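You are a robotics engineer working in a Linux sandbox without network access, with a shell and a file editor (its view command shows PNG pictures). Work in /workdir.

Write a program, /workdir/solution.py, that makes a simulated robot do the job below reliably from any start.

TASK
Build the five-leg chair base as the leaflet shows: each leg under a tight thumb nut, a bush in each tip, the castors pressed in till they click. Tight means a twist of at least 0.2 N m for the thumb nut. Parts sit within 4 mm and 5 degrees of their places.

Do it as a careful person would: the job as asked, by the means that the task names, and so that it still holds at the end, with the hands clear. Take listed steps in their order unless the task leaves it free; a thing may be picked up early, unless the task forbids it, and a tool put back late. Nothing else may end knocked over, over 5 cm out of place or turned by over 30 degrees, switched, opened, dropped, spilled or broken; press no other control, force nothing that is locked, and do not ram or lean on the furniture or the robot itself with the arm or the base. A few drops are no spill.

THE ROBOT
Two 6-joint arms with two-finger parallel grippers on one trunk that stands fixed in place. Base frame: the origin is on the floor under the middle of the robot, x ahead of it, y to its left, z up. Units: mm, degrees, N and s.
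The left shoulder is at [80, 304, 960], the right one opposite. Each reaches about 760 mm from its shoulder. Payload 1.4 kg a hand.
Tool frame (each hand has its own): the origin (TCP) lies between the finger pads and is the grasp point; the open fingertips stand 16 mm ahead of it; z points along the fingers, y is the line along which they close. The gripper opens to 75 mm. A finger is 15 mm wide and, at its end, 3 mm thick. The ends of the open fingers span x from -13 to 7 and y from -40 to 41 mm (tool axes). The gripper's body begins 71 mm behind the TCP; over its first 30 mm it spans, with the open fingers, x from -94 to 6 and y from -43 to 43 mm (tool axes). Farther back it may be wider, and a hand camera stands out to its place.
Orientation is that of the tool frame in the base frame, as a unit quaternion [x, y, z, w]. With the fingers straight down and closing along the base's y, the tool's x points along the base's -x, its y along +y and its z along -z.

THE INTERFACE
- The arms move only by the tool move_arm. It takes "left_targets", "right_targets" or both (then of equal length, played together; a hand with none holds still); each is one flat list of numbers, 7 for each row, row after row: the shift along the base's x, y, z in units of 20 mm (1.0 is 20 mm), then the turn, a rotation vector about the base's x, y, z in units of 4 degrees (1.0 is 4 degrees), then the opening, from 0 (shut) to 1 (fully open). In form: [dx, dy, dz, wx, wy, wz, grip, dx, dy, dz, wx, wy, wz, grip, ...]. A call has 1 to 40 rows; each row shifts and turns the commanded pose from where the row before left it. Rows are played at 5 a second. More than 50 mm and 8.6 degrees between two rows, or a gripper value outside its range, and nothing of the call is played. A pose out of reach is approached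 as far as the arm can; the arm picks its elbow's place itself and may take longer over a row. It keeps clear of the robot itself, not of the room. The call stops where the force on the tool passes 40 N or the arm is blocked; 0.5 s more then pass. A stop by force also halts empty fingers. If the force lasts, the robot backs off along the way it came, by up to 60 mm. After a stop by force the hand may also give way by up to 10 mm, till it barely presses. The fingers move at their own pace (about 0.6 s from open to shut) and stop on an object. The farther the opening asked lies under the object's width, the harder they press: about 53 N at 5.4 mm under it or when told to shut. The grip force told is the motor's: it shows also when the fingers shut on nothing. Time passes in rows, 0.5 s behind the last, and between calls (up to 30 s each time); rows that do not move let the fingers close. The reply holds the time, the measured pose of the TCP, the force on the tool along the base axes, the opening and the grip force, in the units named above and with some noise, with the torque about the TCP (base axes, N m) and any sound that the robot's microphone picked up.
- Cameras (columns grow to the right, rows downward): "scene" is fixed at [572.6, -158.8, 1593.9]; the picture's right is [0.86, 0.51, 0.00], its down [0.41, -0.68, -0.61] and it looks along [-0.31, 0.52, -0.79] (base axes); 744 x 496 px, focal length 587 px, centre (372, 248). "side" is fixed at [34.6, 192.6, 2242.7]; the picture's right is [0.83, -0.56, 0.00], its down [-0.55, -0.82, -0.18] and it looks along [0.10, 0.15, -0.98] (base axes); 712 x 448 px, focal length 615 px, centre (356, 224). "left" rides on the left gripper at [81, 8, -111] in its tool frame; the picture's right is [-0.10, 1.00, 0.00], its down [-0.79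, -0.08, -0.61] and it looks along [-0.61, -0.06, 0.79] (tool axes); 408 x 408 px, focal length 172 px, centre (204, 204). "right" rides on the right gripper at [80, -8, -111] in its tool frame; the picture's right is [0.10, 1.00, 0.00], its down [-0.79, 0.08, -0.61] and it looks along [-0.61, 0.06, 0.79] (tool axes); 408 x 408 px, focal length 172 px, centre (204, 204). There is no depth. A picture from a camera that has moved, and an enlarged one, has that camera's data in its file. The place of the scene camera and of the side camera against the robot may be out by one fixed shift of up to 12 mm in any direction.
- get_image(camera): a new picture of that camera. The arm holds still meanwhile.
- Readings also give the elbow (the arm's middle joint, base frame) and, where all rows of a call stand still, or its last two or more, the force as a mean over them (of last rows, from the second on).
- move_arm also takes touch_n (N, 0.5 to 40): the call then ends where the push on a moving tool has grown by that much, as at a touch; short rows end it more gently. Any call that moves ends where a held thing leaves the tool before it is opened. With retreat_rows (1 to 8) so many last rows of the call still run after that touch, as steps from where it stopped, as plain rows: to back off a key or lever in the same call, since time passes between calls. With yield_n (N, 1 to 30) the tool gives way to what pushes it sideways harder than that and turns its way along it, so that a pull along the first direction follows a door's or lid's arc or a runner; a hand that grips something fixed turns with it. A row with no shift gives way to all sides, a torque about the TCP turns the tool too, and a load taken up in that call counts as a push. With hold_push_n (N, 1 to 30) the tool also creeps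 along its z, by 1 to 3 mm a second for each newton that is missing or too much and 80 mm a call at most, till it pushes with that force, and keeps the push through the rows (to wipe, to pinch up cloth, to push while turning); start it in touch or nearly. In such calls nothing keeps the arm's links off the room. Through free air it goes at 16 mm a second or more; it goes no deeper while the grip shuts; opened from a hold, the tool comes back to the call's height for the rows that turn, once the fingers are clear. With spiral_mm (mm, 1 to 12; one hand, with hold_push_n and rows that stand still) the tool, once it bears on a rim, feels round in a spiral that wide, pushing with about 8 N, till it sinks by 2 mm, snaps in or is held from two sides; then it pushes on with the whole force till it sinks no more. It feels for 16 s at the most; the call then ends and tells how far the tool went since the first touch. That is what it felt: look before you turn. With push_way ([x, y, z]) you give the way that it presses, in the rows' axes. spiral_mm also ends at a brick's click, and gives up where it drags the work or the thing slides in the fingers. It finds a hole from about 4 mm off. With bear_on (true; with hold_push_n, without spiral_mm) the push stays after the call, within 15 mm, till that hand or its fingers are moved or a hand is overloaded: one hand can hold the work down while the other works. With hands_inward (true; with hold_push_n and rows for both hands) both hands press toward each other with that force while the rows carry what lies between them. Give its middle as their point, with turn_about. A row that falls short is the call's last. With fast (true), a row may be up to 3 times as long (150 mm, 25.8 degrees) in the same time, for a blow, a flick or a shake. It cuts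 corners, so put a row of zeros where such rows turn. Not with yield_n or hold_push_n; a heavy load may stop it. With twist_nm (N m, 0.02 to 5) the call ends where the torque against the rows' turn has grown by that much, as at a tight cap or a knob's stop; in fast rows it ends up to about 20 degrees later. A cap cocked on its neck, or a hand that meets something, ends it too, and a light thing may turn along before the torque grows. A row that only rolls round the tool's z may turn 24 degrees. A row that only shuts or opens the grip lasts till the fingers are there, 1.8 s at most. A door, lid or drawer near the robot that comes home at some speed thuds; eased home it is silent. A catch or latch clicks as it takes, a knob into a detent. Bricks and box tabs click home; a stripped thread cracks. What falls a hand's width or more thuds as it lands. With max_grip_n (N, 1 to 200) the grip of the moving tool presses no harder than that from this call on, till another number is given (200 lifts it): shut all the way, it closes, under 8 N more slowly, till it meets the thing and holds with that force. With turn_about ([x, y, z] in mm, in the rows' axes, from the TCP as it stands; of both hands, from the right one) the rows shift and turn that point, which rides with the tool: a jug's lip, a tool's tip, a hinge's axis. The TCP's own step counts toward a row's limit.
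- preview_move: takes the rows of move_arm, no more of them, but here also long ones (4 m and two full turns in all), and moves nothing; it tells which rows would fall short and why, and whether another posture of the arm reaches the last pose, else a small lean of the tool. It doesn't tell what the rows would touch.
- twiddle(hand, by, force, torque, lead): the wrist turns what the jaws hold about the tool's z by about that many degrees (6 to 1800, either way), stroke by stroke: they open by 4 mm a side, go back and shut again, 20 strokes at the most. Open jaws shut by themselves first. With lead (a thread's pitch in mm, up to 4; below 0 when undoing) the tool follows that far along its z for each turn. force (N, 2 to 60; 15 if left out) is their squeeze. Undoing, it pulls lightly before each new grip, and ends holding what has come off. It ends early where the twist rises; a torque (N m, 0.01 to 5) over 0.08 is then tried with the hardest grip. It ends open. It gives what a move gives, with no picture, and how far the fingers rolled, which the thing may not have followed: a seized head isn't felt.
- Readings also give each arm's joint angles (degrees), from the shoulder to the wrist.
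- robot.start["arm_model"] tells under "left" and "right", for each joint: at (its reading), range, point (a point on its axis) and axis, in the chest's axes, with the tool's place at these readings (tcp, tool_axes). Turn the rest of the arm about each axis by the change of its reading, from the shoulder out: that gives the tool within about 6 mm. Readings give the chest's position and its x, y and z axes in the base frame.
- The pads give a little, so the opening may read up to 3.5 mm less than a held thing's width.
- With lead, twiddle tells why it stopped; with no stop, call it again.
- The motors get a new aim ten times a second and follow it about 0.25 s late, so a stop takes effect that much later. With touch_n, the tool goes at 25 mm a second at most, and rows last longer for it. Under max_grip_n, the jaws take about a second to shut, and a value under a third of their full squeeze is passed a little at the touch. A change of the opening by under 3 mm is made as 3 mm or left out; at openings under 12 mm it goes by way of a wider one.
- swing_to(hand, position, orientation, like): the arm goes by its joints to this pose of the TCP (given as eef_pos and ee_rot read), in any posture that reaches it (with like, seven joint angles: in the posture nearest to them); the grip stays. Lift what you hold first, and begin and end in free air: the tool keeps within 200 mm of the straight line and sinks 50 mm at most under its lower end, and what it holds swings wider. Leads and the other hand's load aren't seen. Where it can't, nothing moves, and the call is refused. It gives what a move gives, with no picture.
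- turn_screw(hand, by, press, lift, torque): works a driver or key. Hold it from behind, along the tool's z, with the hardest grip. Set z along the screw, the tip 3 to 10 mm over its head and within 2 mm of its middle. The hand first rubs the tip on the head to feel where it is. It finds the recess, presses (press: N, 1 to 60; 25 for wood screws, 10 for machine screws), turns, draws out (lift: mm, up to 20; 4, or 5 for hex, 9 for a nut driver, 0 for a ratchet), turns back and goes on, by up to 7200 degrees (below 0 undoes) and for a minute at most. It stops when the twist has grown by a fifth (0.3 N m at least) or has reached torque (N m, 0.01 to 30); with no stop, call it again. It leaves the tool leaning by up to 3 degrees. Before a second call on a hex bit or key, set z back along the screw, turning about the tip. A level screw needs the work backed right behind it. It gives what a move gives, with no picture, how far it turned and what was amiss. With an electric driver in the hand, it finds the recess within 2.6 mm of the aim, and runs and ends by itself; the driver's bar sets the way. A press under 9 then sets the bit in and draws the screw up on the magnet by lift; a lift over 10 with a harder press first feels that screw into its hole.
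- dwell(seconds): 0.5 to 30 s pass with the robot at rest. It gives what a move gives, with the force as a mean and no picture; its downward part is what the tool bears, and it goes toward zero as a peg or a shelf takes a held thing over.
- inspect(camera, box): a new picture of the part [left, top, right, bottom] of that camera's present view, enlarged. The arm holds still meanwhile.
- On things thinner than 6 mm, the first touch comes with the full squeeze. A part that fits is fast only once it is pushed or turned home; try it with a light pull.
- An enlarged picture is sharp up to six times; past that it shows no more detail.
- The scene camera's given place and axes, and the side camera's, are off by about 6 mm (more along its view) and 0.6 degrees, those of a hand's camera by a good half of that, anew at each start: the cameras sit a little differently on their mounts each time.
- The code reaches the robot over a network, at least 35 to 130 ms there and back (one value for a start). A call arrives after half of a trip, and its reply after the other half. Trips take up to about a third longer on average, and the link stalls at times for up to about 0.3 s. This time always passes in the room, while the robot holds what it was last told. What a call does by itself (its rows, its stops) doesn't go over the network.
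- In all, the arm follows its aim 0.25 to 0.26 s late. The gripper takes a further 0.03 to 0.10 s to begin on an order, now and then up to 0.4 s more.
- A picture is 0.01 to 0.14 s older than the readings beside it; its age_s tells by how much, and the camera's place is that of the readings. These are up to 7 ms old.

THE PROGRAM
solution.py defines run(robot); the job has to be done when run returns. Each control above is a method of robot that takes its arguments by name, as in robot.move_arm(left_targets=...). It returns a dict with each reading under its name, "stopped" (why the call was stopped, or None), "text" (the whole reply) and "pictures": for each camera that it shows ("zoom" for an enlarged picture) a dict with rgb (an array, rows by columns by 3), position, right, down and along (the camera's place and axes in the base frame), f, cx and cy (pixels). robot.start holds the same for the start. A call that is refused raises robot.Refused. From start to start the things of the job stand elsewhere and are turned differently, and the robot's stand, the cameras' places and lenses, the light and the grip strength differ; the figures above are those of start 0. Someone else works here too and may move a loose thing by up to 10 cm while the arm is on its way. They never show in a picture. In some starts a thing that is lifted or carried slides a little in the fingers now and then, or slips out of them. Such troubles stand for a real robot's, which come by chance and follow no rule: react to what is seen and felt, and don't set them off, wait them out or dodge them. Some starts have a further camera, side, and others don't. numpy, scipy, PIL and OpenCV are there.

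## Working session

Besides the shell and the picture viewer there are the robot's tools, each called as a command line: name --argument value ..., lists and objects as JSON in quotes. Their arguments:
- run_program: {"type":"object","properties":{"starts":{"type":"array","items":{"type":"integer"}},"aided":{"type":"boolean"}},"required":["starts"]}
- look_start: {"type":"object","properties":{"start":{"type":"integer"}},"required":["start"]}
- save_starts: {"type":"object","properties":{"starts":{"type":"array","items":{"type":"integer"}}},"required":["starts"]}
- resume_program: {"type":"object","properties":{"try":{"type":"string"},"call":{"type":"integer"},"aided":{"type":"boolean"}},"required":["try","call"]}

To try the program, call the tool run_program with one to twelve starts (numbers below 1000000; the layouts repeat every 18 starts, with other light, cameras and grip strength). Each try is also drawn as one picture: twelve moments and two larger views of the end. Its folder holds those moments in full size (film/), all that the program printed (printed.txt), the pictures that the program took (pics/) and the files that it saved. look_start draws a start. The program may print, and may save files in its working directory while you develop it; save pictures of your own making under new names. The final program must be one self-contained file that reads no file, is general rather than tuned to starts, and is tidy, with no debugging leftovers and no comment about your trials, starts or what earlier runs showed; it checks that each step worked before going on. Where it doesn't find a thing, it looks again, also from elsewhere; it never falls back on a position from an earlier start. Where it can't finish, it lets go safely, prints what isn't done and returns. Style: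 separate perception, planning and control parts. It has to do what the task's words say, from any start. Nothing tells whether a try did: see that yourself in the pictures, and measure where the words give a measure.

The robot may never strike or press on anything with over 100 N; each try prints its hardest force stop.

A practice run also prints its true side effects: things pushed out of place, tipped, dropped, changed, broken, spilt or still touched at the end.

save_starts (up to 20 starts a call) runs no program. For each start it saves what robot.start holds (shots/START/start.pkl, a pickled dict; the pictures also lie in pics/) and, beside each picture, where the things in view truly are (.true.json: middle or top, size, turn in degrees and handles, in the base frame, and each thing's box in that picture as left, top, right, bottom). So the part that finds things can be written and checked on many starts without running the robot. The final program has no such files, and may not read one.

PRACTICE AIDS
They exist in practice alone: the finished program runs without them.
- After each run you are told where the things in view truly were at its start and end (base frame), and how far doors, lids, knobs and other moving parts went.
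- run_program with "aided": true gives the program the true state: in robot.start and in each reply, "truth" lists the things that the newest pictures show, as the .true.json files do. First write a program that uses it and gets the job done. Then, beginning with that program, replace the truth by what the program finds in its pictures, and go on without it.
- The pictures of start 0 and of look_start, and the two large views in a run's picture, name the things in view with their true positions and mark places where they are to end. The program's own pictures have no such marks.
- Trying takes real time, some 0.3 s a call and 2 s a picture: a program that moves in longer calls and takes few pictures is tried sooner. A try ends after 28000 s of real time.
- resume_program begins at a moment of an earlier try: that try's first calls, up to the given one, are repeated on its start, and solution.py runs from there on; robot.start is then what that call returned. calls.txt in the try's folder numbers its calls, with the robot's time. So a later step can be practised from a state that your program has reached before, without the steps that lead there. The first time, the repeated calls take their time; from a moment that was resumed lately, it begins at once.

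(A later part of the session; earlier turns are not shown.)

run_program --starts '[27,28,29,30,31,32,33,34,35]' --aided true

```text
start 27: the program ran to its end; ended at 159 s after 104 calls; force stops 0; side effects: none; picture: runs/029_start27/film.png
truly, at the start (base frame, mm): base hub middle [490.0, 200.0, 779.0], turned -90.0 degrees; base leg middle [345.0, 544.0, 760.0], turned -90.0 degrees; castor bush middle [325.0, -110.0, 760.0], turned -90.0 degrees; base leg middle [409.0, 544.0, 760.0], turned -90.0 degrees; castor bush middle [401.0, -110.0, 760.0], turned -90.0 degrees; base leg middle [474.0, 535.0, 760.0], turned 106.0 degrees; castor bush middle [456.0, -133.0, 760.0], turned -141.0 degrees; base leg middle [537.0, 544.0, 760.0], turned -90.0 degrees; castor bush middle [671.0, -27.0, 760.0], turned 23.0 degrees; base leg middle [601.0, 544.0, 760.0], turned -90.0 degrees; castor bush middle [561.0, -98.0, 760.0], turned 70.0 degrees; thumb nut middle [325.0, -50.0, 757.0], turned -90.0 degrees; braked castor middle [552.0, -279.0, 758.0], turned -13.0 degrees; thumb nut middle [401.0, -50.0, 757.0], turned -90.0 degrees; braked castor middle [416.0, -180.0, 788.0], turned 0.0 degrees; thumb nut middle [477.0, -50.0, 757.0], turned -90.0 degrees
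truly, at the end (base frame, mm): base hub middle [490.0, 200.0, 779.0], turned -90.0 degrees; base leg middle [345.0, 544.0, 760.0], turned -90.0 degrees; castor bush middle [325.0, -110.0, 760.0], turned -90.0 degrees; base leg middle [409.0, 544.0, 760.0], turned -90.0 degrees; castor bush middle [401.0, -110.0, 760.0], turned -90.0 degrees; base leg middle [474.0, 535.0, 760.0], turned 106.0 degrees; castor bush middle [456.0, -133.0, 760.0], turned -141.0 degrees; base leg middle [537.0, 544.0, 760.0], turned -90.0 degrees; castor bush middle [671.0, -27.0, 760.0], turned 23.0 degrees; base leg middle [601.0, 544.0, 760.0], turned -90.0 degrees; castor bush middle [561.0, -98.0, 760.0], turned 70.0 degrees; thumb nut middle [325.0, -50.0, 757.0], turned -90.0 degrees; braked castor middle [552.0, -279.0, 758.0], turned -13.0 degrees; thumb nut middle [401.0, -50.0, 757.0], turned -90.0 degrees; braked castor middle [416.0, -180.0, 788.0], turned 0.0 degrees; thumb nut middle [477.0, -50.0, 757.0], turned -90.0 degrees

start 28: the program ran to its end; ended at 162 s after 104 calls; force stops 0; side effects: none; picture: runs/029_start28/film.png
truly, at the start (base frame, mm): base hub middle [490.0, 250.0, 779.0], turned -90.0 degrees; base leg middle [345.0, 594.0, 760.0], turned -90.0 degrees; castor bush middle [349.0, -53.0, 760.0], turned -78.0 degrees; base leg middle [409.0, 594.0, 760.0], turned -90.0 degrees; castor bush middle [409.0, -80.0, 760.0], turned 124.0 degrees; base leg middle [473.0, 594.0, 760.0], turned -90.0 degrees; castor bush middle [477.0, -60.0, 760.0], turned -90.0 degrees; base leg middle [537.0, 594.0, 760.0], turned -90.0 degrees; castor bush middle [528.0, -60.0, 760.0], turned -61.0 degrees; base leg middle [595.0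, 621.0, 760.0], turned -92.0 degrees; castor bush middle [759.0, -92.0, 751.0], turned -40.0 degrees; thumb nut middle [325.0, 0.0, 757.0], turned -90.0 degrees; braked castor middle [461.0, -210.0, 770.0], turned 64.0 degrees; thumb nut middle [376.0, 6.0, 757.0], turned -55.0 degrees; braked castor middle [416.0, -130.0, 788.0], turned 0.0 degrees; thumb nut middle [455.0, -13.0, 757.0], turned -31.0 degrees
truly, at the end (base frame, mm): base hub middle [490.0, 250.0, 779.0], turned -90.0 degrees; base leg middle [345.0, 594.0, 760.0], turned -90.0 degrees; castor bush middle [349.0, -53.0, 760.0], turned -78.0 degrees; base leg middle [409.0, 594.0, 760.0], turned -90.0 degrees; castor bush middle [409.0, -80.0, 760.0], turned 124.0 degrees; base leg middle [473.0, 594.0, 760.0], turned -90.0 degrees; castor bush middle [477.0, -60.0, 760.0], turned -90.0 degrees; base leg middle [537.0, 594.0, 760.0], turned -90.0 degrees; castor bush middle [528.0, -60.0, 760.0], turned -61.0 degrees; base leg middle [595.0, 621.0, 760.0], turned -92.0 degrees; castor bush middle [759.0, -92.0, 751.0], turned -40.0 degrees; thumb nut middle [325.0, 0.0, 757.0], turned -90.0 degrees; braked castor middle [461.0, -210.0, 770.0], turned 64.0 degrees; thumb nut middle [376.0, 6.0, 757.0], turned -55.0 degrees; braked castor middle [416.0, -130.0, 788.0], turned 0.0 degrees; thumb nut middle [455.0, -13.0, 757.0], turned -31.0 degrees

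start 29: the program ran to its end; ended at 167 s after 108 calls; force stops 0; side effects: none; picture: runs/029_start29/film.png
truly, at the start (base frame, mm): base hub middle [490.0, 200.0, 779.0], turned -90.0 degrees; base leg middle [345.0, 544.0, 760.0], turned -90.0 degrees; castor bush middle [348.0, -97.0, 760.0], turned 116.0 degrees; base leg middle [409.0, 544.0, 760.0], turned -90.0 degrees; castor bush middle [403.0, -135.0, 760.0], turned -108.0 degrees; base leg middle [473.0, 544.0, 760.0], turned -90.0 degrees; castor bush middle [447.0, -70.0, 760.0], turned 148.0 degrees; base leg middle [537.0, 544.0, 760.0], turned -90.0 degrees; castor bush middle [726.0, -153.0, 751.0], turned -33.0 degrees; base leg middle [601.0, 544.0, 760.0], turned -90.0 degrees; castor bush middle [598.0, -117.0, 760.0], turned -166.0 degrees; thumb nut middle [331.0, -26.0, 757.0], turned 165.0 degrees; braked castor middle [605.0, -286.0, 768.0], turned 170.0 degrees; thumb nut middle [401.0, -50.0, 757.0], turned -90.0 degrees; braked castor middle [416.0, -180.0, 788.0], turned 0.0 degrees; thumb nut middle [496.0, -56.0, 757.0], turned -114.0 degrees
truly, at the end (base frame, mm): base hub middle [490.0, 200.0, 779.0], turned -90.0 degrees; base leg middle [345.0, 544.0, 760.0], turned -90.0 degrees; castor bush middle [348.0, -97.0, 760.0], turned 116.0 degrees; base leg middle [409.0, 544.0, 760.0], turned -90.0 degrees; castor bush middle [403.0, -135.0, 760.0], turned -108.0 degrees; base leg middle [473.0, 544.0, 760.0], turned -90.0 degrees; castor bush middle [447.0, -70.0, 760.0], turned 148.0 degrees; base leg middle [537.0, 544.0, 760.0], turned -90.0 degrees; castor bush middle [726.0, -153.0, 751.0], turned -33.0 degrees; base leg middle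 [601.0, 544.0, 760.0], turned -90.0 degrees; castor bush middle [598.0, -117.0, 760.0], turned -166.0 degrees; thumb nut middle [331.0, -26.0, 757.0], turned 165.0 degrees; braked castor middle [605.0, -286.0, 768.0], turned 170.0 degrees; thumb nut middle [401.0, -50.0, 757.0], turned -90.0 degrees; braked castor middle [416.0, -180.0, 788.0], turned 0.0 degrees; thumb nut middle [496.0, -56.0, 757.0], turned -114.0 degrees

start 30: the program ran to its end; ended at 170 s after 108 calls; force stops 0; side effects: none; picture: runs/029_start30/film.png
truly, at the start (base frame, mm): base hub middle [480.0, 208.0, 779.0], turned -89.0 degrees; base leg middle [330.0, 550.0, 760.0], turned -89.0 degrees; castor bush middle [290.0, -96.0, 760.0], turned 39.0 degrees; base leg middle [397.0, 530.0, 760.0], turned -75.0 degrees; castor bush middle [378.0, -88.0, 760.0], turned -50.0 degrees; base leg middle [458.0, 552.0, 760.0], turned -89.0 degrees; castor bush middle [471.0, -102.0, 760.0], turned -89.0 degrees; base leg middle [522.0, 553.0, 760.0], turned -89.0 degrees; castor bush middle [663.0, -49.0, 760.0], turned -91.0 degrees; base leg middle [586.0, 554.0, 760.0], turned -89.0 degrees; castor bush middle [671.0, -83.0, 760.0], turned -38.0 degrees; thumb nut middle [299.0, -27.0, 757.0], turned -170.0 degrees; braked castor middle [331.0, -285.0, 762.0], turned -113.0 degrees; thumb nut middle [425.0, -121.0, 757.0], turned -66.0 degrees; braked castor middle [411.0, -173.0, 788.0], turned 1.0 degrees; thumb nut middle [391.0, -29.0, 757.0], turned -174.0 degrees
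truly, at the end (base frame, mm): base hub middle [480.0, 208.0, 779.0], turned -89.0 degrees; base leg middle [330.0, 550.0, 760.0], turned -89.0 degrees; castor bush middle [290.0, -96.0, 760.0], turned 39.0 degrees; base leg middle [397.0, 530.0, 760.0], turned -75.0 degrees; castor bush middle [378.0, -88.0, 760.0], turned -50.0 degrees; base leg middle [458.0, 552.0, 760.0], turned -89.0 degrees; castor bush middle [471.0, -102.0, 760.0], turned -89.0 degrees; base leg middle [522.0, 553.0, 760.0], turned -89.0 degrees; castor bush middle [663.0, -49.0, 760.0], turned -91.0 degrees; base leg middle [586.0, 554.0, 760.0], turned -89.0 degrees; castor bush middle [671.0, -83.0, 760.0], turned -38.0 degrees; thumb nut middle [299.0, -27.0, 757.0], turned -170.0 degrees; braked castor middle [331.0, -285.0, 762.0], turned -113.0 degrees; thumb nut middle [425.0, -121.0, 757.0], turned -66.0 degrees; braked castor middle [411.0, -173.0, 788.0], turned 1.0 degrees; thumb nut middle [391.0, -29.0, 757.0], turned -174.0 degrees

start 31: the program ran to its end; ended at 160 s after 105 calls; force stops 0; side effects: none; picture: runs/029_start31/film.png
truly, at the start (base frame, mm): base hub middle [490.0, 200.0, 779.0], turned -90.0 degrees; base leg middle [345.0, 544.0, 760.0], turned -90.0 degrees; castor bush middle [325.0, -110.0, 760.0], turned -90.0 degrees; base leg middle [409.0, 544.0, 760.0], turned -90.0 degrees; castor bush middle [434.0, -86.0, 760.0], turned 12.0 degrees; base leg middle [473.0, 544.0, 760.0], turned -90.0 degrees; castor bush middle [477.0, -110.0, 760.0], turned -90.0 degrees; base leg middle [537.0, 544.0, 760.0], turned -90.0 degrees; castor bush middle [714.0, -100.0, 750.0], turned 102.0 degrees; base leg middle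 [601.0, 544.0, 760.0], turned -90.0 degrees; castor bush middle [656.0, -73.0, 760.0], turned -178.0 degrees; thumb nut middle [305.0, -58.0, 757.0], turned 47.0 degrees; braked castor middle [327.0, -318.0, 762.0], turned -102.0 degrees; thumb nut middle [384.0, -39.0, 757.0], turned -130.0 degrees; braked castor middle [403.0, -158.0, 783.0], turned -106.0 degrees; thumb nut middle [505.0, -31.0, 757.0], turned 71.0 degrees
truly, at the end (base frame, mm): base hub middle [490.0, 200.0, 779.0], turned -90.0 degrees; base leg middle [345.0, 544.0, 760.0], turned -90.0 degrees; castor bush middle [325.0, -110.0, 760.0], turned -90.0 degrees; base leg middle [409.0, 544.0, 760.0], turned -90.0 degrees; castor bush middle [434.0, -86.0, 760.0], turned 12.0 degrees; base leg middle [473.0, 544.0, 760.0], turned -90.0 degrees; castor bush middle [477.0, -110.0, 760.0], turned -90.0 degrees; base leg middle [537.0, 544.0, 760.0], turned -90.0 degrees; castor bush middle [714.0, -100.0, 750.0], turned 102.0 degrees; base leg middle [601.0, 544.0, 760.0], turned -90.0 degrees; castor bush middle [656.0, -73.0, 760.0], turned -178.0 degrees; thumb nut middle [305.0, -58.0, 757.0], turned 47.0 degrees; braked castor middle [327.0, -318.0, 762.0], turned -102.0 degrees; thumb nut middle [384.0, -39.0, 757.0], turned -130.0 degrees; braked castor middle [403.0, -158.0, 783.0], turned -106.0 degrees; thumb nut middle [505.0, -31.0, 757.0], turned 71.0 degrees

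start 32: the program ran to its end; ended at 164 s after 108 calls; force stops 0; side effects: none; picture: runs/029_start32/film.png
truly, at the start (base frame, mm): base hub middle [490.0, 200.0, 779.0], turned -90.0 degrees; base leg middle [345.0, 544.0, 760.0], turned -90.0 degrees; castor bush middle [310.0, -109.0, 760.0], turned -117.0 degrees; base leg middle [409.0, 544.0, 760.0], turned -90.0 degrees; castor bush middle [377.0, -109.0, 760.0], turned 138.0 degrees; base leg middle [473.0, 544.0, 760.0], turned -90.0 degrees; castor bush middle [459.0, -123.0, 760.0], turned -113.0 degrees; base leg middle [553.0, 562.0, 760.0], turned -93.0 degrees; castor bush middle [750.0, -60.0, 751.0], turned -167.0 degrees; base leg middle [601.0, 544.0, 760.0], turned -90.0 degrees; castor bush middle [720.0, 4.0, 750.0], turned 119.0 degrees; thumb nut middle [319.0, -63.0, 757.0], turned -179.0 degrees; braked castor middle [340.0, -180.0, 788.0], turned 0.0 degrees; thumb nut middle [376.0, -60.0, 757.0], turned -33.0 degrees; braked castor middle [416.0, -180.0, 788.0], turned 0.0 degrees; thumb nut middle [444.0, -40.0, 757.0], turned -16.0 degrees
truly, at the end (base frame, mm): base hub middle [490.0, 200.0, 779.0], turned -90.0 degrees; base leg middle [345.0, 544.0, 760.0], turned -90.0 degrees; castor bush middle [310.0, -109.0, 760.0], turned -117.0 degrees; base leg middle [409.0, 544.0, 760.0], turned -90.0 degrees; castor bush middle [377.0, -109.0, 760.0], turned 138.0 degrees; base leg middle [473.0, 544.0, 760.0], turned -90.0 degrees; castor bush middle [459.0, -123.0, 760.0], turned -113.0 degrees; base leg middle [553.0, 562.0, 760.0], turned -93.0 degrees; castor bush middle [750.0, -60.0, 751.0], turned -167.0 degrees; base leg middle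 [601.0, 544.0, 760.0], turned -90.0 degrees; castor bush middle [720.0, 4.0, 750.0], turned 119.0 degrees; thumb nut middle [319.0, -63.0, 757.0], turned -179.0 degrees; braked castor middle [340.0, -180.0, 788.0], turned 0.0 degrees; thumb nut middle [376.0, -60.0, 757.0], turned -33.0 degrees; braked castor middle [416.0, -180.0, 788.0], turned 0.0 degrees; thumb nut middle [444.0, -40.0, 757.0], turned -16.0 degrees

start 33: the program ran to its end; ended at 160 s after 106 calls; force stops 0; side effects: none; picture: runs/029_start33/film.png
truly, at the start (base frame, mm): base hub middle [490.0, 200.0, 779.0], turned -90.0 degrees; base leg middle [343.0, 550.0, 760.0], turned -85.0 degrees; castor bush middle [325.0, -110.0, 760.0], turned -90.0 degrees; base leg middle [409.0, 544.0, 760.0], turned -90.0 degrees; castor bush middle [371.0, -80.0, 760.0], turned 41.0 degrees; base leg middle [473.0, 544.0, 760.0], turned -90.0 degrees; castor bush middle [443.0, -126.0, 760.0], turned 145.0 degrees; base leg middle [537.0, 544.0, 760.0], turned -90.0 degrees; castor bush middle [588.0, -135.0, 760.0], turned -61.0 degrees; base leg middle [601.0, 544.0, 760.0], turned -90.0 degrees; castor bush middle [511.0, -117.0, 760.0], turned 95.0 degrees; thumb nut middle [325.0, -50.0, 757.0], turned -90.0 degrees; braked castor middle [404.0, -403.0, 762.0], turned 28.0 degrees; thumb nut middle [429.0, -51.0, 757.0], turned -73.0 degrees; braked castor middle [416.0, -180.0, 788.0], turned 0.0 degrees; thumb nut middle [477.0, -50.0, 757.0], turned -90.0 degrees
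truly, at the end (base frame, mm): base hub middle [490.0, 200.0, 779.0], turned -90.0 degrees; base leg middle [343.0, 550.0, 760.0], turned -85.0 degrees; castor bush middle [325.0, -110.0, 760.0], turned -90.0 degrees; base leg middle [409.0, 544.0, 760.0], turned -90.0 degrees; castor bush middle [371.0, -80.0, 760.0], turned 41.0 degrees; base leg middle [473.0, 544.0, 760.0], turned -90.0 degrees; castor bush middle [443.0, -126.0, 760.0], turned 145.0 degrees; base leg middle [537.0, 544.0, 760.0], turned -90.0 degrees; castor bush middle [588.0, -135.0, 760.0], turned -61.0 degrees; base leg middle [601.0, 544.0, 760.0], turned -90.0 degrees; castor bush middle [511.0, -117.0, 760.0], turned 95.0 degrees; thumb nut middle [325.0, -50.0, 757.0], turned -90.0 degrees; braked castor middle [404.0, -403.0, 762.0], turned 28.0 degrees; thumb nut middle [429.0, -51.0, 757.0], turned -73.0 degrees; braked castor middle [416.0, -180.0, 788.0], turned 0.0 degrees; thumb nut middle [477.0, -50.0, 757.0], turned -90.0 degrees

start 34: the program ran to its end; ended at 151 s after 105 calls; force stops 0; side effects: none; picture: runs/029_start34/film.png
truly, at the start (base frame, mm): base hub middle [540.0, 150.0, 779.0], turned -90.0 degrees; base leg middle [395.0, 494.0, 760.0], turned -90.0 degrees; castor bush middle [375.0, -160.0, 760.0], turned -90.0 degrees; base leg middle [468.0, 473.0, 760.0], turned 95.0 degrees; castor bush middle [429.0, -142.0, 760.0], turned 43.0 degrees; base leg middle [523.0, 494.0, 760.0], turned -90.0 degrees; castor bush middle [530.0, -186.0, 760.0], turned 94.0 degrees; base leg middle [587.0, 494.0, 760.0], turned -90.0 degrees; castor bush middle [694.0, -83.0, 760.0], turned 91.0 degrees; base leg middle [651.0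, 494.0, 760.0], turned -90.0 degrees; castor bush middle [653.0, -129.0, 760.0], turned 178.0 degrees; thumb nut middle [375.0, -100.0, 757.0], turned -90.0 degrees; braked castor middle [499.0, -370.0, 762.0], turned -131.0 degrees; thumb nut middle [437.0, -80.0, 757.0], turned 22.0 degrees; braked castor middle [466.0, -230.0, 788.0], turned 0.0 degrees; thumb nut middle [517.0, -95.0, 757.0], turned -58.0 degrees
truly, at the end (base frame, mm): base hub middle [540.0, 150.0, 779.0], turned -90.0 degrees; base leg middle [395.0, 494.0, 760.0], turned -90.0 degrees; castor bush middle [375.0, -160.0, 760.0], turned -90.0 degrees; base leg middle [468.0, 473.0, 760.0], turned 95.0 degrees; castor bush middle [429.0, -142.0, 760.0], turned 43.0 degrees; base leg middle [523.0, 494.0, 760.0], turned -90.0 degrees; castor bush middle [530.0, -186.0, 760.0], turned 94.0 degrees; base leg middle [587.0, 494.0, 760.0], turned -90.0 degrees; castor bush middle [694.0, -83.0, 760.0], turned 91.0 degrees; base leg middle [651.0, 494.0, 760.0], turned -90.0 degrees; castor bush middle [653.0, -129.0, 760.0], turned 178.0 degrees; thumb nut middle [375.0, -100.0, 757.0], turned -90.0 degrees; braked castor middle [499.0, -370.0, 762.0], turned -131.0 degrees; thumb nut middle [437.0, -80.0, 757.0], turned 22.0 degrees; braked castor middle [466.0, -230.0, 788.0], turned 0.0 degrees; thumb nut middle [517.0, -95.0, 757.0], turned -58.0 degrees

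start 35: the program ran to its end; ended at 165 s after 105 calls; force stops 0; side effects: none; picture: runs/029_start35/film.png
truly, at the start (base frame, mm): base hub middle [392.0, 252.0, 779.0], turned 3.0 degrees; base leg middle [295.0, 594.0, 760.0], turned -90.0 degrees; castor bush middle [242.0, -47.0, 760.0], turned -154.0 degrees; base leg middle [359.0, 594.0, 760.0], turned -90.0 degrees; castor bush middle [351.0, -60.0, 760.0], turned -90.0 degrees; base leg middle [415.0, 589.0, 760.0], turned 80.0 degrees; castor bush middle [439.0, -43.0, 760.0], turned 165.0 degrees; base leg middle [487.0, 594.0, 760.0], turned -90.0 degrees; castor bush middle [704.0, -16.0, 751.0], turned -106.0 degrees; base leg middle [551.0, 594.0, 760.0], turned -90.0 degrees; castor bush middle [548.0, -55.0, 760.0], turned 107.0 degrees; thumb nut middle [288.0, -3.0, 757.0], turned -16.0 degrees; braked castor middle [296.0, -225.0, 762.0], turned -118.0 degrees; thumb nut middle [375.0, 13.0, 757.0], turned -58.0 degrees; braked castor middle [366.0, -130.0, 788.0], turned 0.0 degrees; thumb nut middle [427.0, 0.0, 757.0], turned -90.0 degrees
truly, at the end (base frame, mm): base hub middle [392.0, 252.0, 779.0], turned 3.0 degrees; base leg middle [295.0, 594.0, 760.0], turned -90.0 degrees; castor bush middle [242.0, -47.0, 760.0], turned -154.0 degrees; base leg middle [359.0, 594.0, 760.0], turned -90.0 degrees; castor bush middle [351.0, -60.0, 760.0], turned -90.0 degrees; base leg middle [415.0, 589.0, 760.0], turned 80.0 degrees; castor bush middle [439.0, -43.0, 760.0], turned 165.0 degrees; base leg middle [487.0, 594.0, 760.0], turned -90.0 degrees; castor bush middle [704.0, -16.0, 751.0], turned -106.0 degrees; base leg middle [551.0, 594.0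, 760.0], turned -90.0 degrees; castor bush middle [548.0, -55.0, 760.0], turned 107.0 degrees; thumb nut middle [288.0, -3.0, 757.0], turned -16.0 degrees; braked castor middle [296.0, -225.0, 762.0], turned -118.0 degrees; thumb nut middle [375.0, 13.0, 757.0], turned -58.0 degrees; braked castor middle [366.0, -130.0, 788.0], turned 0.0 degrees; thumb nut middle [427.0, 0.0, 757.0], turned -90.0 degrees
```

```bash
cd /workdir && ls && wc -l m/*.py && cat m/00_head.py m/10_geometry.py m/20_models.py
```

```text
build.py
dev.py
devrun.py
exp1.py
exp2.py
exp3.py
exp4.py
fit1.pkl
fit1.py
fit2.pkl
fit2.py
fit3.py
fit4.py
fit5.py
fit6.py
kinfit.py
last.sh
m
mont.py
pics
runs
shots
solution.py
src
start0
t1.py
t10.py
t2.py
t3.py
t4.py
t5.py
t6.py
t7.py
t8.py
t9.py
tab.py
v
x
   16 m/00_head.py
   99 m/10_geometry.py
  396 m/20_models.py
   68 m/25_errors.py
  301 m/30_vision.py
   64 m/35_search.py
  207 m/40_parts.py
   72 m/45_scene.py
   81 m/50_space.py
  231 m/55_grasps.py
  199 m/60_control.py
  164 m/70_looking.py
 1898 total
"""Builds the five-leg chair base: legs, thumb nuts, bushes, castors.

Lengths are in mm and angles in degrees. A pose is a 4 x 4 matrix in the base
frame. The file has these parts: geometry, models, perception, planning,
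control and the job itself.
"""
import itertools

import cv2
import numpy as np
from scipy.spatial.transform import Rotation


class Trouble(Exception):
    """A step could not be done as planned."""


# =============================================================================
# Geometry
# =============================================================================

UP = np.array([0.0, 0.0, 1.0])


def shift(x=0.0, y=0.0, z=0.0):
    """Pose of a pure shift; arrays give a stack of poses."""
    x, y, z = np.broadcast_arrays(x, y, z)
    pose = np.tile(np.eye(4), x.shape + (1, 1))
    pose[..., 0, 3], pose[..., 1, 3], pose[..., 2, 3] = x, y, z
    return pose


def _turn(angle, i, j):
    angle = np.radians(angle)
    pose = np.tile(np.eye(4), np.shape(angle) + (1, 1))
    pose[..., i, i] = pose[..., j, j] = np.cos(angle)
    pose[..., j, i] = np.sin(angle)
    pose[..., i, j] = -np.sin(angle)
    return pose


def turn_x(angle):
    return _turn(angle, 1, 2)


def turn_y(angle):
    return _turn(angle, 2, 0)


def turn_z(angle):
    return _turn(angle, 0, 1)


def make_pose(position, rotation):
    pose = np.eye(4)
    pose[:3, :3], pose[:3, 3] = rotation, position
    return pose


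def inverse(pose):
    result = np.array(pose)
    result[..., :3, :3] = np.swapaxes(pose[..., :3, :3], -1, -2)
    result[..., :3, 3] = -(result[..., :3, :3] @ pose[..., :3, 3:])[..., 0]
    return result


def transform(pose, points):
    """Points (n, 3) under a pose or a stack of poses; a single point stays one."""
    points = np.asarray(points, float)
    if points.ndim == 1:
        return pose[..., :3, :3] @ points + pose[..., :3, 3]
    return points @ np.swapaxes(pose[..., :3, :3], -1, -2) + pose[..., None, :3, 3]


def nudge(step, pivot):
    """The motion that turns by step[3:] about the pivot and shifts by step[:3]."""
    rotation = Rotation.from_rotvec(step[3:], degrees=True).as_matrix()
    return make_pose(pivot - rotation @ pivot + step[:3], rotation)


def difference(goal, pose):
    """Shift and rotation vector that lead from a pose to the goal."""
    rotation = Rotation.from_matrix(goal[..., :3, :3] @ np.swapaxes(pose[..., :3, :3], -1, -2))
    return np.concatenate([goal[..., :3, 3] - pose[..., :3, 3], rotation.as_rotvec(degrees=True)], -1)


def blend(start, goal, share):
    return nudge(difference(goal, start) * share, start[:3, 3]) @ start


def length(vector):
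    return np.linalg.norm(vector, axis=-1)


def unit(vector):
    return vector / np.maximum(length(vector), 1e-9)[..., None]


def heading(vector):
    return np.degrees(np.arctan2(vector[..., 1], vector[..., 0]))


def angle_between(a, b):
    return np.degrees(np.arccos(np.clip((unit(a) * unit(b)).sum(-1), -1, 1)))


def wrap(angle, period=360.0):
    return (angle + period / 2) % period - period / 2


def righted(pose, axis, toward=UP):
    """The pose after the least turn about its origin that lays axis onto toward."""
    normal = unit(np.cross(axis, toward)) * angle_between(axis, toward)
    return nudge(np.r_[0, 0, 0, normal], pose[:3, 3]) @ pose


# =============================================================================
# Models of the parts
# =============================================================================

BOARD_HALF = np.array([205.0, 450.0])
BOARD_THICKNESS = 9.0
RACK_HEIGHT = 25.0
RACK_HOLES = [(-165.0 + 76 * k, -380.0, RACK_HEIGHT) for k in range(5)]
PEGS = [(-165.0 + 76 * k, -310.0, 0.0) for k in range(5)]
STUD_RADIUS = 58.0          # from the middle of the hub
STUD_TOP = 60.0
PAD_RADIUS = 185.0
CHANNEL_FLOOR = 26.0
LEG_HEIGHT = 22.0
LEG_HOLE, LEG_SOCKET = -60.7, 69.3
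NUT_HEIGHT = 15.6
BUSH_BODY, BUSH_HEIGHT = 16.3, 21.5
CASTOR_STEM = 22.0
CASTOR_AXLE = np.array([16.2, 0.0, 32.0])
WHEEL_RADIUS, WHEEL_FACE = 25.0, 24.3


class Shape:
    """Solids of a part, and the edges by which it shows in a picture.

    A solid is a pose, half sizes and a flag: a box, or a cylinder along z.
    An outline is the pair of lines at which the side of a cylinder turns away.
    """

    def __init__(self):
        self.solids, self.outlines = [], []
        self.points, self.tangents = np.zeros((0, 3)), np.zeros((0, 3))
        self.frame = np.eye(4)

    def _edge(self, points, tangents):
        self.points = np.r_[self.points, transform(self.frame, points)]
        self.tangents = np.r_[self.tangents, tangents @ self.frame[:3, :3].T]

    def line(self, start, end, count):
        start, end = np.array(start, float), np.array(end, float)
        shares = np.linspace(0, 1, count + 2)[1:-1, None]
        self._edge(start + shares * (end - start), np.tile(unit(end - start), (count, 1)))

    def circle(self, x, z, radius, count, arc=(0, 360)):
        angles = np.radians(arc[0] + (np.arange(count) + 0.5) * (arc[1] - arc[0]) / count)
        cos, sin, zero = np.cos(angles), np.sin(angles), np.zeros(count)
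        self._edge(np.c_[x + radius * cos, radius * sin, z + zero], np.c_[-sin, cos, zero])

    def outline(self, x, z_range, radius, count):
        for z in np.linspace(*z_range, count + 2)[1:-1]:
            self.outlines.append(np.r_[transform(self.frame, [x, 0, z]), self.frame[:3, 2], radius])

    def block(self, x_range, y_range, z_range):
        low, high = np.array([x_range, y_range, z_range], float).T
        self.solids.append((self.frame @ shift(*(low + high) / 2), (high - low) / 2, False))

    def rod(self, x, z_range, radius):
        half = np.array([radius, radius, (z_range[1] - z_range[0]) / 2])
        self.solids.append((self.frame @ shift(x, 0, sum(z_range) / 2), half, True))

    def box(self, x_range, y_range, z_range, counts):
        self.block(x_range, y_range, z_range)
        for y, z in itertools.product(y_range, z_range):
            self.line([x_range[0], y, z], [x_range[1], y, z], counts[0])
        for x, z in itertools.product(x_range, z_range):
            self.line([x, y_range[0], z], [x, y_range[1], z], counts[1])
        for x, y in itertools.product(x_range, y_range):
            self.line([x, y, z_range[0]], [x, y, z_range[1]], counts[2])

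    def cylinder(self, x, z_range, radius, count, outline_count=3):
        self.rod(x, z_range, radius)
        self.outline(x, z_range, radius, outline_count)
        for z in z_range:
            self.circle(x, z, radius, count)

    def edges(self, eye):
        """Edge points and their tangents as seen from one or many eyes (in the shape's frame)."""
        outlines = np.reshape(self.outlines, (-1, 7))
        centres, axes, radii = outlines[:, :3], outlines[:, 3:6], outlines[:, 6:]
        across = eye[..., None, :] - centres
        across -= axes * (across * axes).sum(-1, keepdims=True)
        cos = np.minimum(radii / np.maximum(length(across), 1e-6)[..., None], 1.0)
        middle = centres + radii * cos * unit(across)
        aside = radii * np.sqrt(1 - cos ** 2) * np.cross(axes, unit(across))
        fixed = np.broadcast_to(self.points, eye.shape[:-1] + self.points.shape)
        return np.concatenate([fixed, middle + aside, middle - aside], -2), np.r_[self.tangents, axes, axes]


def board_shape():
    """The board with its rack, label and pegs; the origin is the middle of its top."""
    shape = Shape()
    x, y = BOARD_HALF
    shape.box((-x, x), (-y, y), (-BOARD_THICKNESS, 0), (40, 90, 0))
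    shape.box((-185, 159), (-395, -365), (0, RACK_HEIGHT), (36, 5, 3))
    shape.block((-202, -186), (320, 440), (-1, 0.1))
    for hole, peg in zip(RACK_HOLES, PEGS):
        shape.frame = shift(*hole)
        shape.circle(0, 0, 5.6, 10)
        shape.frame = shift(*peg)
        shape.cylinder(0, (0, 9), 4.8, 8, 2)
    return shape


def hub_shape():
    """The hub on its star-shaped jig; the origin lies under its middle."""
    shape = Shape()
    for k in range(5):
        shape.frame = turn_z(72 * k)
        shape.block((30, 200), (-22, 22), (4, 15))
        shape.box((172.2, 197.8), (-18.8, 18.8), (15, 25.5), (5, 6, 2))
        shape.block((30, 87.7), (-16.6, 16.6), (15, CHANNEL_FLOOR))
        for z in (15, CHANNEL_FLOOR):
            shape.line([87.7, -16.6, z], [87.7, 16.6, z], 5)
        for side in (-1, 1):
            shape.block((34, 87.7), sorted((13.6 * side, 16.6 * side)), (CHANNEL_FLOOR, 37.7))
            for z in (4, 15):
                shape.line([50, 21.8 * side, z], [200, 21.8 * side, z], 10)
            shape.line([45, 16.6 * side, 15], [87.7, 16.6 * side, 15], 5)
            shape.line([34, 16.6 * side, 37.7], [87.7, 16.6 * side, 37.7], 7)
            shape.line([87.7, 16.6 * side, 15], [87.7, 16.6 * side, 37.7], 3)
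        shape.rod(STUD_RADIUS, (CHANNEL_FLOOR, STUD_TOP - 1), 3.9)
        shape.outline(STUD_RADIUS, (CHANNEL_FLOOR, STUD_TOP - 2), 3.9, 7)
        shape.circle(STUD_RADIUS, STUD_TOP, 2.9, 6)
        shape.circle(0, CHANNEL_FLOOR, 46, 3, (22, 50))
    shape.frame = np.eye(4)
    shape.rod(0, (0, 15), 56)
    shape.rod(0, (15, CHANNEL_FLOOR), 46)
    shape.rod(0, (CHANNEL_FLOOR, 47.4), 29.6)
    shape.circle(0, 47.4, 29.6, 36)
    shape.circle(0, 47.4, 25.0, 36)
    return shape


def leg_shape():
    """A leg along x with the socket at +x; the origin is under its middle."""
    shape = Shape()
    shape.block((-83.5, LEG_SOCKET), (-12.45, 12.45), (0, LEG_HEIGHT))
    shape.rod(LEG_SOCKET, (0, LEG_HEIGHT), 14.4)
    shape.outline(LEG_SOCKET, (0, LEG_HEIGHT), 14.4, 4)
    for z in (0, LEG_HEIGHT - 0.3):
        for y in (-12.45, 12.45):
            shape.line([-83.5, y, z], [61, y, z], 18)
        shape.line([-83.5, -12.45, z], [-83.5, 12.45, z], 6)
        shape.circle(LEG_SOCKET, z, 14.4, 18, (-120, 120))
    for y in (-12.45, 12.45):
        shape.line([-83.5, y, 0], [-83.5, y, LEG_HEIGHT], 4)
    for z in (0.8, LEG_HEIGHT - 0.8):
        shape.circle(LEG_HOLE, z, 4.55, 14)
    shape.circle(LEG_SOCKET, LEG_HEIGHT - 1.05, 8.55, 24)
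    return shape


def nut_shape():
    """A thumb nut, collar down; the origin is the middle of its foot."""
    shape = Shape()
    shape.cylinder(0, (5.5, NUT_HEIGHT - 0.2), 12.8, 28, 4)
    shape.cylinder(0, (0, 5.5), 8.2, 14, 2)
    for z in (0, NUT_HEIGHT - 0.2):
        shape.circle(0, z, 4.5, 14)
    return shape


def bush_shape():
    """A bush, flange up; the origin is the middle of its foot."""
    shape = Shape()
    shape.cylinder(0, (BUSH_BODY, BUSH_HEIGHT), 12.04, 28, 2)
    shape.rod(0, (0, BUSH_BODY), 8.45)
    shape.outline(0, (1, BUSH_BODY), 8.45, 6)
    shape.circle(0, 1.05, 8.45, 22)
    for z in (0, BUSH_HEIGHT - 0.7):
        shape.circle(0, z, 5.45, 16)
    return shape


def wheels_shape(centre=(0, 0, 0)):
    """The twin wheels of a castor round their centre, the axle along y."""
    shape = Shape()
    for side in (-1, 1):
        shape.frame = shift(*centre) @ turn_x(90 * side)
        shape.rod(0, (9.6, WHEEL_FACE), WHEEL_RADIUS - 0.8)
        shape.outline(0, (11, 23), WHEEL_RADIUS, 3)
        shape.circle(0, 9.6, WHEEL_RADIUS - 0.8, 32)
        shape.circle(0, WHEEL_FACE, WHEEL_RADIUS - 0.8, 32)
        shape.circle(0, WHEEL_FACE, 16.5, 16)
        shape.rod(0, (0, 9.6), 21.3)
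        shape.outline(0, (0, 7), 21.3, 2)
    shape.frame = np.eye(4)
    return shape


def castor_shape():
    """A castor, stem down and axle along y; the origin is the root of the stem."""
    shape = wheels_shape(CASTOR_AXLE)
    shape.rod(0, (-CASTOR_STEM, 0), 5.3)
    shape.outline(0, (-CASTOR_STEM + 2, 0), 5.3, 8)
    shape.circle(0, -CASTOR_STEM, 3.8, 8)
    shape.rod(0, (0, 34), 8.3)
    shape.outline(0, (1, 30), 8.3, 8)
    shape.circle(0, 1, 8.3, 14)
    return shape


def leaflet_shape():
    """The leaflet, leaning back toward +x; the origin is the middle of its lower edge."""
    shape = Shape()
    shape.block((0, 130), (-211, 211), (0, 2))
    shape.frame = turn_y(31)
    shape.block((0, 3), (-211, 211), (0, 308))
    corners = [(0, -211, 0), (0, 211, 0), (0, 211, 308), (0, -211, 308)]
    for start, end in zip(corners, corners[1:] + corners[:1]):
        shape.line(start, end, 30)
    return shape


def mount_shape():
    """The robot's own plate, mast and shoulders (base frame)."""
    shape = Shape()
    shape.block((-72, 170), (-432, 432), (815, 883))
    shape.rod(-45, (883, 1500), 35)
    for y in (-300, 300):
        shape.frame = shift(y=y)
        shape.rod(60, (883, 1200), 55)
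    return shape


def offside_shape():
    """The table beyond the legs' end of the board, which is not surveyed (board's frame)."""
    shape = Shape()
    shape.block((-300, 300), (BOARD_HALF[1] + 25, 900), (0, 55))
    return shape


SHAPES = {"board": board_shape(), "hub": hub_shape(), "leg": leg_shape(), "nut": nut_shape(),
          "bush": bush_shape(), "castor": castor_shape(), "wheels": wheels_shape(),
          "leaflet": leaflet_shape(), "mount": mount_shape(), "offside": offside_shape()}


class Body:
    """A thing in the room: its kind and its pose."""

    def __init__(self, kind, pose, shape=None):
        self.kind, self.shape, self.pose = kind, shape or SHAPES[kind], np.array(pose)
        self.merit = self.support = 0.0         # how clearly it was seen

    @property
    def position(self):
        return self.pose[:3, 3]

    def solids(self):
        return [(self.pose @ pose, half, is_round) for pose, half, is_round in self.shape.solids]


# =============================================================================
# Model of the arms
# =============================================================================

MIRROR = {"left": -1, "right": 1}
JOINT_LOW = np.array([-145.0, -85.0, 23.0, -87.0, 4.0, -117.0])     # the elbow is kept a little bent
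JOINT_HIGH = np.array([145.0, 116.0, 172.0, 87.0, 176.0, 117.0])
UPPER_ARM, FOREARM, WRIST_LINK = 264.0, (-60.0, 245.0), 74.0
WRIST_TO_TCP = np.array([44.0, 0.0, 166.3])
FINGERTIP = 16.0
FULL_OPENING = 75.0
FINGERS_DOWN = turn_y(180)


def shoulder(side):
    return np.array([60.0, -300.0 * MIRROR[side], 960.0])


def link_poses(side, joints):
    """Poses of the six links and of the tool for one or many sets of joint angles."""
    q, mirror = np.moveaxis(np.asarray(joints, float), -1, 0), MIRROR[side]
    steps = [shift(*shoulder(side)) @ turn_z(mirror * q[0]),
             shift(20) @ turn_y(q[1]),
             shift(z=UPPER_ARM) @ turn_y(q[2]),
             shift(FOREARM[0], 0, FOREARM[1]) @ turn_y(q[3]),
             shift(z=WRIST_LINK) @ turn_x(mirror * (q[4] - 90)),
             turn_z(mirror * q[5]),
             shift(*WRIST_TO_TCP)]
    return list(itertools.accumulate(steps, np.matmul))


def forward(side, joints):
    return link_poses(side, joints)[-1]


def backward(side, tool):
    """Joint angles for one or many tool poses; where the arm is too short, it is stretched toward them."""
    mirror = MIRROR[side]
    wrist = transform(tool, -WRIST_TO_TCP) - shoulder(side)
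    swing = heading(wrist)
    local = turn_z(-swing) @ tool
    lean = -np.degrees(np.arcsin(np.clip(local[..., 1, 2], -1, 1)))
    pitch = np.degrees(np.arctan2(local[..., 0, 2], local[..., 2, 2])) % 360
    roll = heading((inverse(turn_y(pitch) @ turn_x(lean)) @ local)[..., :3, 0])
    out = length(wrist[..., :2]) - 20 - WRIST_LINK * np.sin(np.radians(pitch))
    up = wrist[..., 2] - WRIST_LINK * np.cos(np.radians(pitch))
    forearm = np.hypot(*FOREARM)
    cos = (out ** 2 + up ** 2 - UPPER_ARM ** 2 - forearm ** 2) / (2 * UPPER_ARM * forearm)
    bend = np.arccos(np.clip(cos, -1, 1))
    lift = np.degrees(np.arctan2(out, up)
                      - np.arctan2(forearm * np.sin(bend), UPPER_ARM + forearm * np.cos(bend)))
    elbow = np.degrees(bend + np.arctan2(-FOREARM[0], FOREARM[1]))
    return np.stack([mirror * swing, lift, elbow, pitch - lift - elbow,
                     90 + mirror * lean, mirror * roll], -1)


def within_limits(joints):
    """Joint angles that can be held and leave the tool as nearly as may be where these put it."""
    too_straight = np.maximum(JOINT_LOW[2] - joints[..., 2:3], 0)
    return np.clip(joints + too_straight * [0, -0.49, 1, -0.51, 0, 0], JOINT_LOW, JOINT_HIGH)


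def joint_axes(side, links):
    mirror = MIRROR[side]
    columns = [(2, mirror), (1, 1), (1, 1), (1, 1), (0, mirror), (2, mirror)]
    return np.array([sign * link[..., :3, column] for link, (column, sign) in zip(links, columns)])


def jacobian(side, joints, point=None):
    """Shift of a point on the tool (mm) and turn of the tool (degrees) for a degree of each joint."""
    links = link_poses(side, joints)
    axes = joint_axes(side, links)
    point = links[6][:3, 3] if point is None else point
    levers = point - np.array([link[:3, 3] for link in links[:6]])
    return np.c_[np.radians(np.cross(axes, levers)), axes].T


def gravity_torques(side, joints):
    """Rough torques (N m) that the arm's own weight puts on its joints."""
    links = link_poses(side, joints)
    axes, torques = joint_axes(side, links), np.zeros(np.shape(joints))
    masses = [(1.2, [0, 0, 132]), (1.0, [-50, 0, 122]), (0.45, [-50, 0, 60]), (0.4, [0, 0, 0]),
              (0.7, [5, 0, 75])]
    for index, (mass, centre) in enumerate(masses, 1):
        place = transform(links[index], centre)
        for joint in range(1, index + 1):
            lever, axis = place - links[joint][..., :3, 3], axes[joint]
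            torques[..., joint] += 9.81e-3 * mass * (lever[..., 0] * axis[..., 1] - lever[..., 1] * axis[..., 0])
    return torques


FINGER_PROFILE = [(16, -8, 3), (-12, -30, 7.5), (-36, -58, 18), (-48, -100, 22), (-68, -100, 24)]
FINGER_FRONT = 5.6          # each row above: z, the heel's x and the thickness there


def finger_shape(opening):
    """The outlines of both fingers as the hand's camera sees them (tool frame)."""
    shape = Shape()
    for side in (-1, 1):
        for start, end, count in [((5.6, 3.0, 11), (5.6, 7.0, -12), 10), ((5.5, 9.2, -17.7), (5.6, 15.4, -31.7), 6),
                                  ((3, 0.3, 16), (-6, 0.3, 16), 6), ((-8.5, 0.2, 14), (-18.3, 0.1, 1.2), 6),
                                  ((-18.3, 0.1, 1.2), (-36.4, 1.2, -19.4), 8)]:
            shape.line(*[(x, side * (opening / 2 + y), z) for x, y, z in (start, end)], count)
    return shape


def hand_hulls(opening):
    """The fingers and the gripper's body as convex pieces (corner points in the tool frame)."""
    pieces = []
    for side, pair in itertools.product((-1, 1), zip(FINGER_PROFILE, FINGER_PROFILE[1:])):
        pieces.append([(x, side * (opening / 2 + y), z) for z, heel, thickness in pair
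                       for x in (heel, FINGER_FRONT) for y in (0, thickness)])
    pieces.append(list(itertools.product((-94, 7), (-46, 46), (-90, -60))))
    pieces.append(list(itertools.product((-74, -14), (-31, 31), (-200, -90))))
    return [np.array(piece, float) for piece in pieces]


def finger_points(opening):
    """Points on the fingers' ends, close enough together to test for collisions (tool frame)."""
    levels = np.array([16, 10, 3, -4, -12, -20, -28])
    heels, thicknesses = (np.interp(-levels, -np.array(FINGER_PROFILE)[:, 0], np.array(FINGER_PROFILE)[:, k])
                          for k in (1, 2))
    return np.array([(x, side * (opening / 2 + y), z) for z, heel, thickness in zip(levels, heels, thicknesses)
                     for x in np.linspace(FINGER_FRONT, heel, int((FINGER_FRONT - heel) / 14) + 2)
                     for y in (0, thickness) for side in (-1, 1)])


def hand_points(side, opening):
    """Points on the rest of the hand and round its camera (tool frame)."""
    fingers = [(x, way * (opening / 2 + y), z) for z, heel, thickness in FINGER_PROFILE[2:4]
               for x in np.linspace(FINGER_FRONT, heel, 4) for y in (0, thickness) for way in (-1, 1)]
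    body = itertools.product((-94, -60, -27, 7), (-46, 0, 46), (-66, -100))
    wrist = itertools.product((-85, -3), (-40, 40), (-150, -200))
    ball = unit(np.array([way for way in itertools.product((-1, 0, 1), repeat=3) if any(way)], float))
    return np.r_[fingers, list(body), list(wrist), [80, -8 * MIRROR[side], -111] + 15 * ball, [[45, 0, -111]]]


def arm_hulls(links):
    """Boxes round the links and the hand (corner points in the base frame)."""
    boxes = [(1, (-50, 50), (-50, 50), (-50, 310)), (2, (-105, 45), (-50, 50), (-40, 290)),
             (3, (-95, 45), (-45, 45), (0, 115)), (6, (-105, 10), (-70, 70), (-170, 16)),
             (6, (0, 105), (-30, 30), (-150, -95))]
    return [transform(links[link], list(itertools.product(*ranges))) for link, *ranges in boxes]
```

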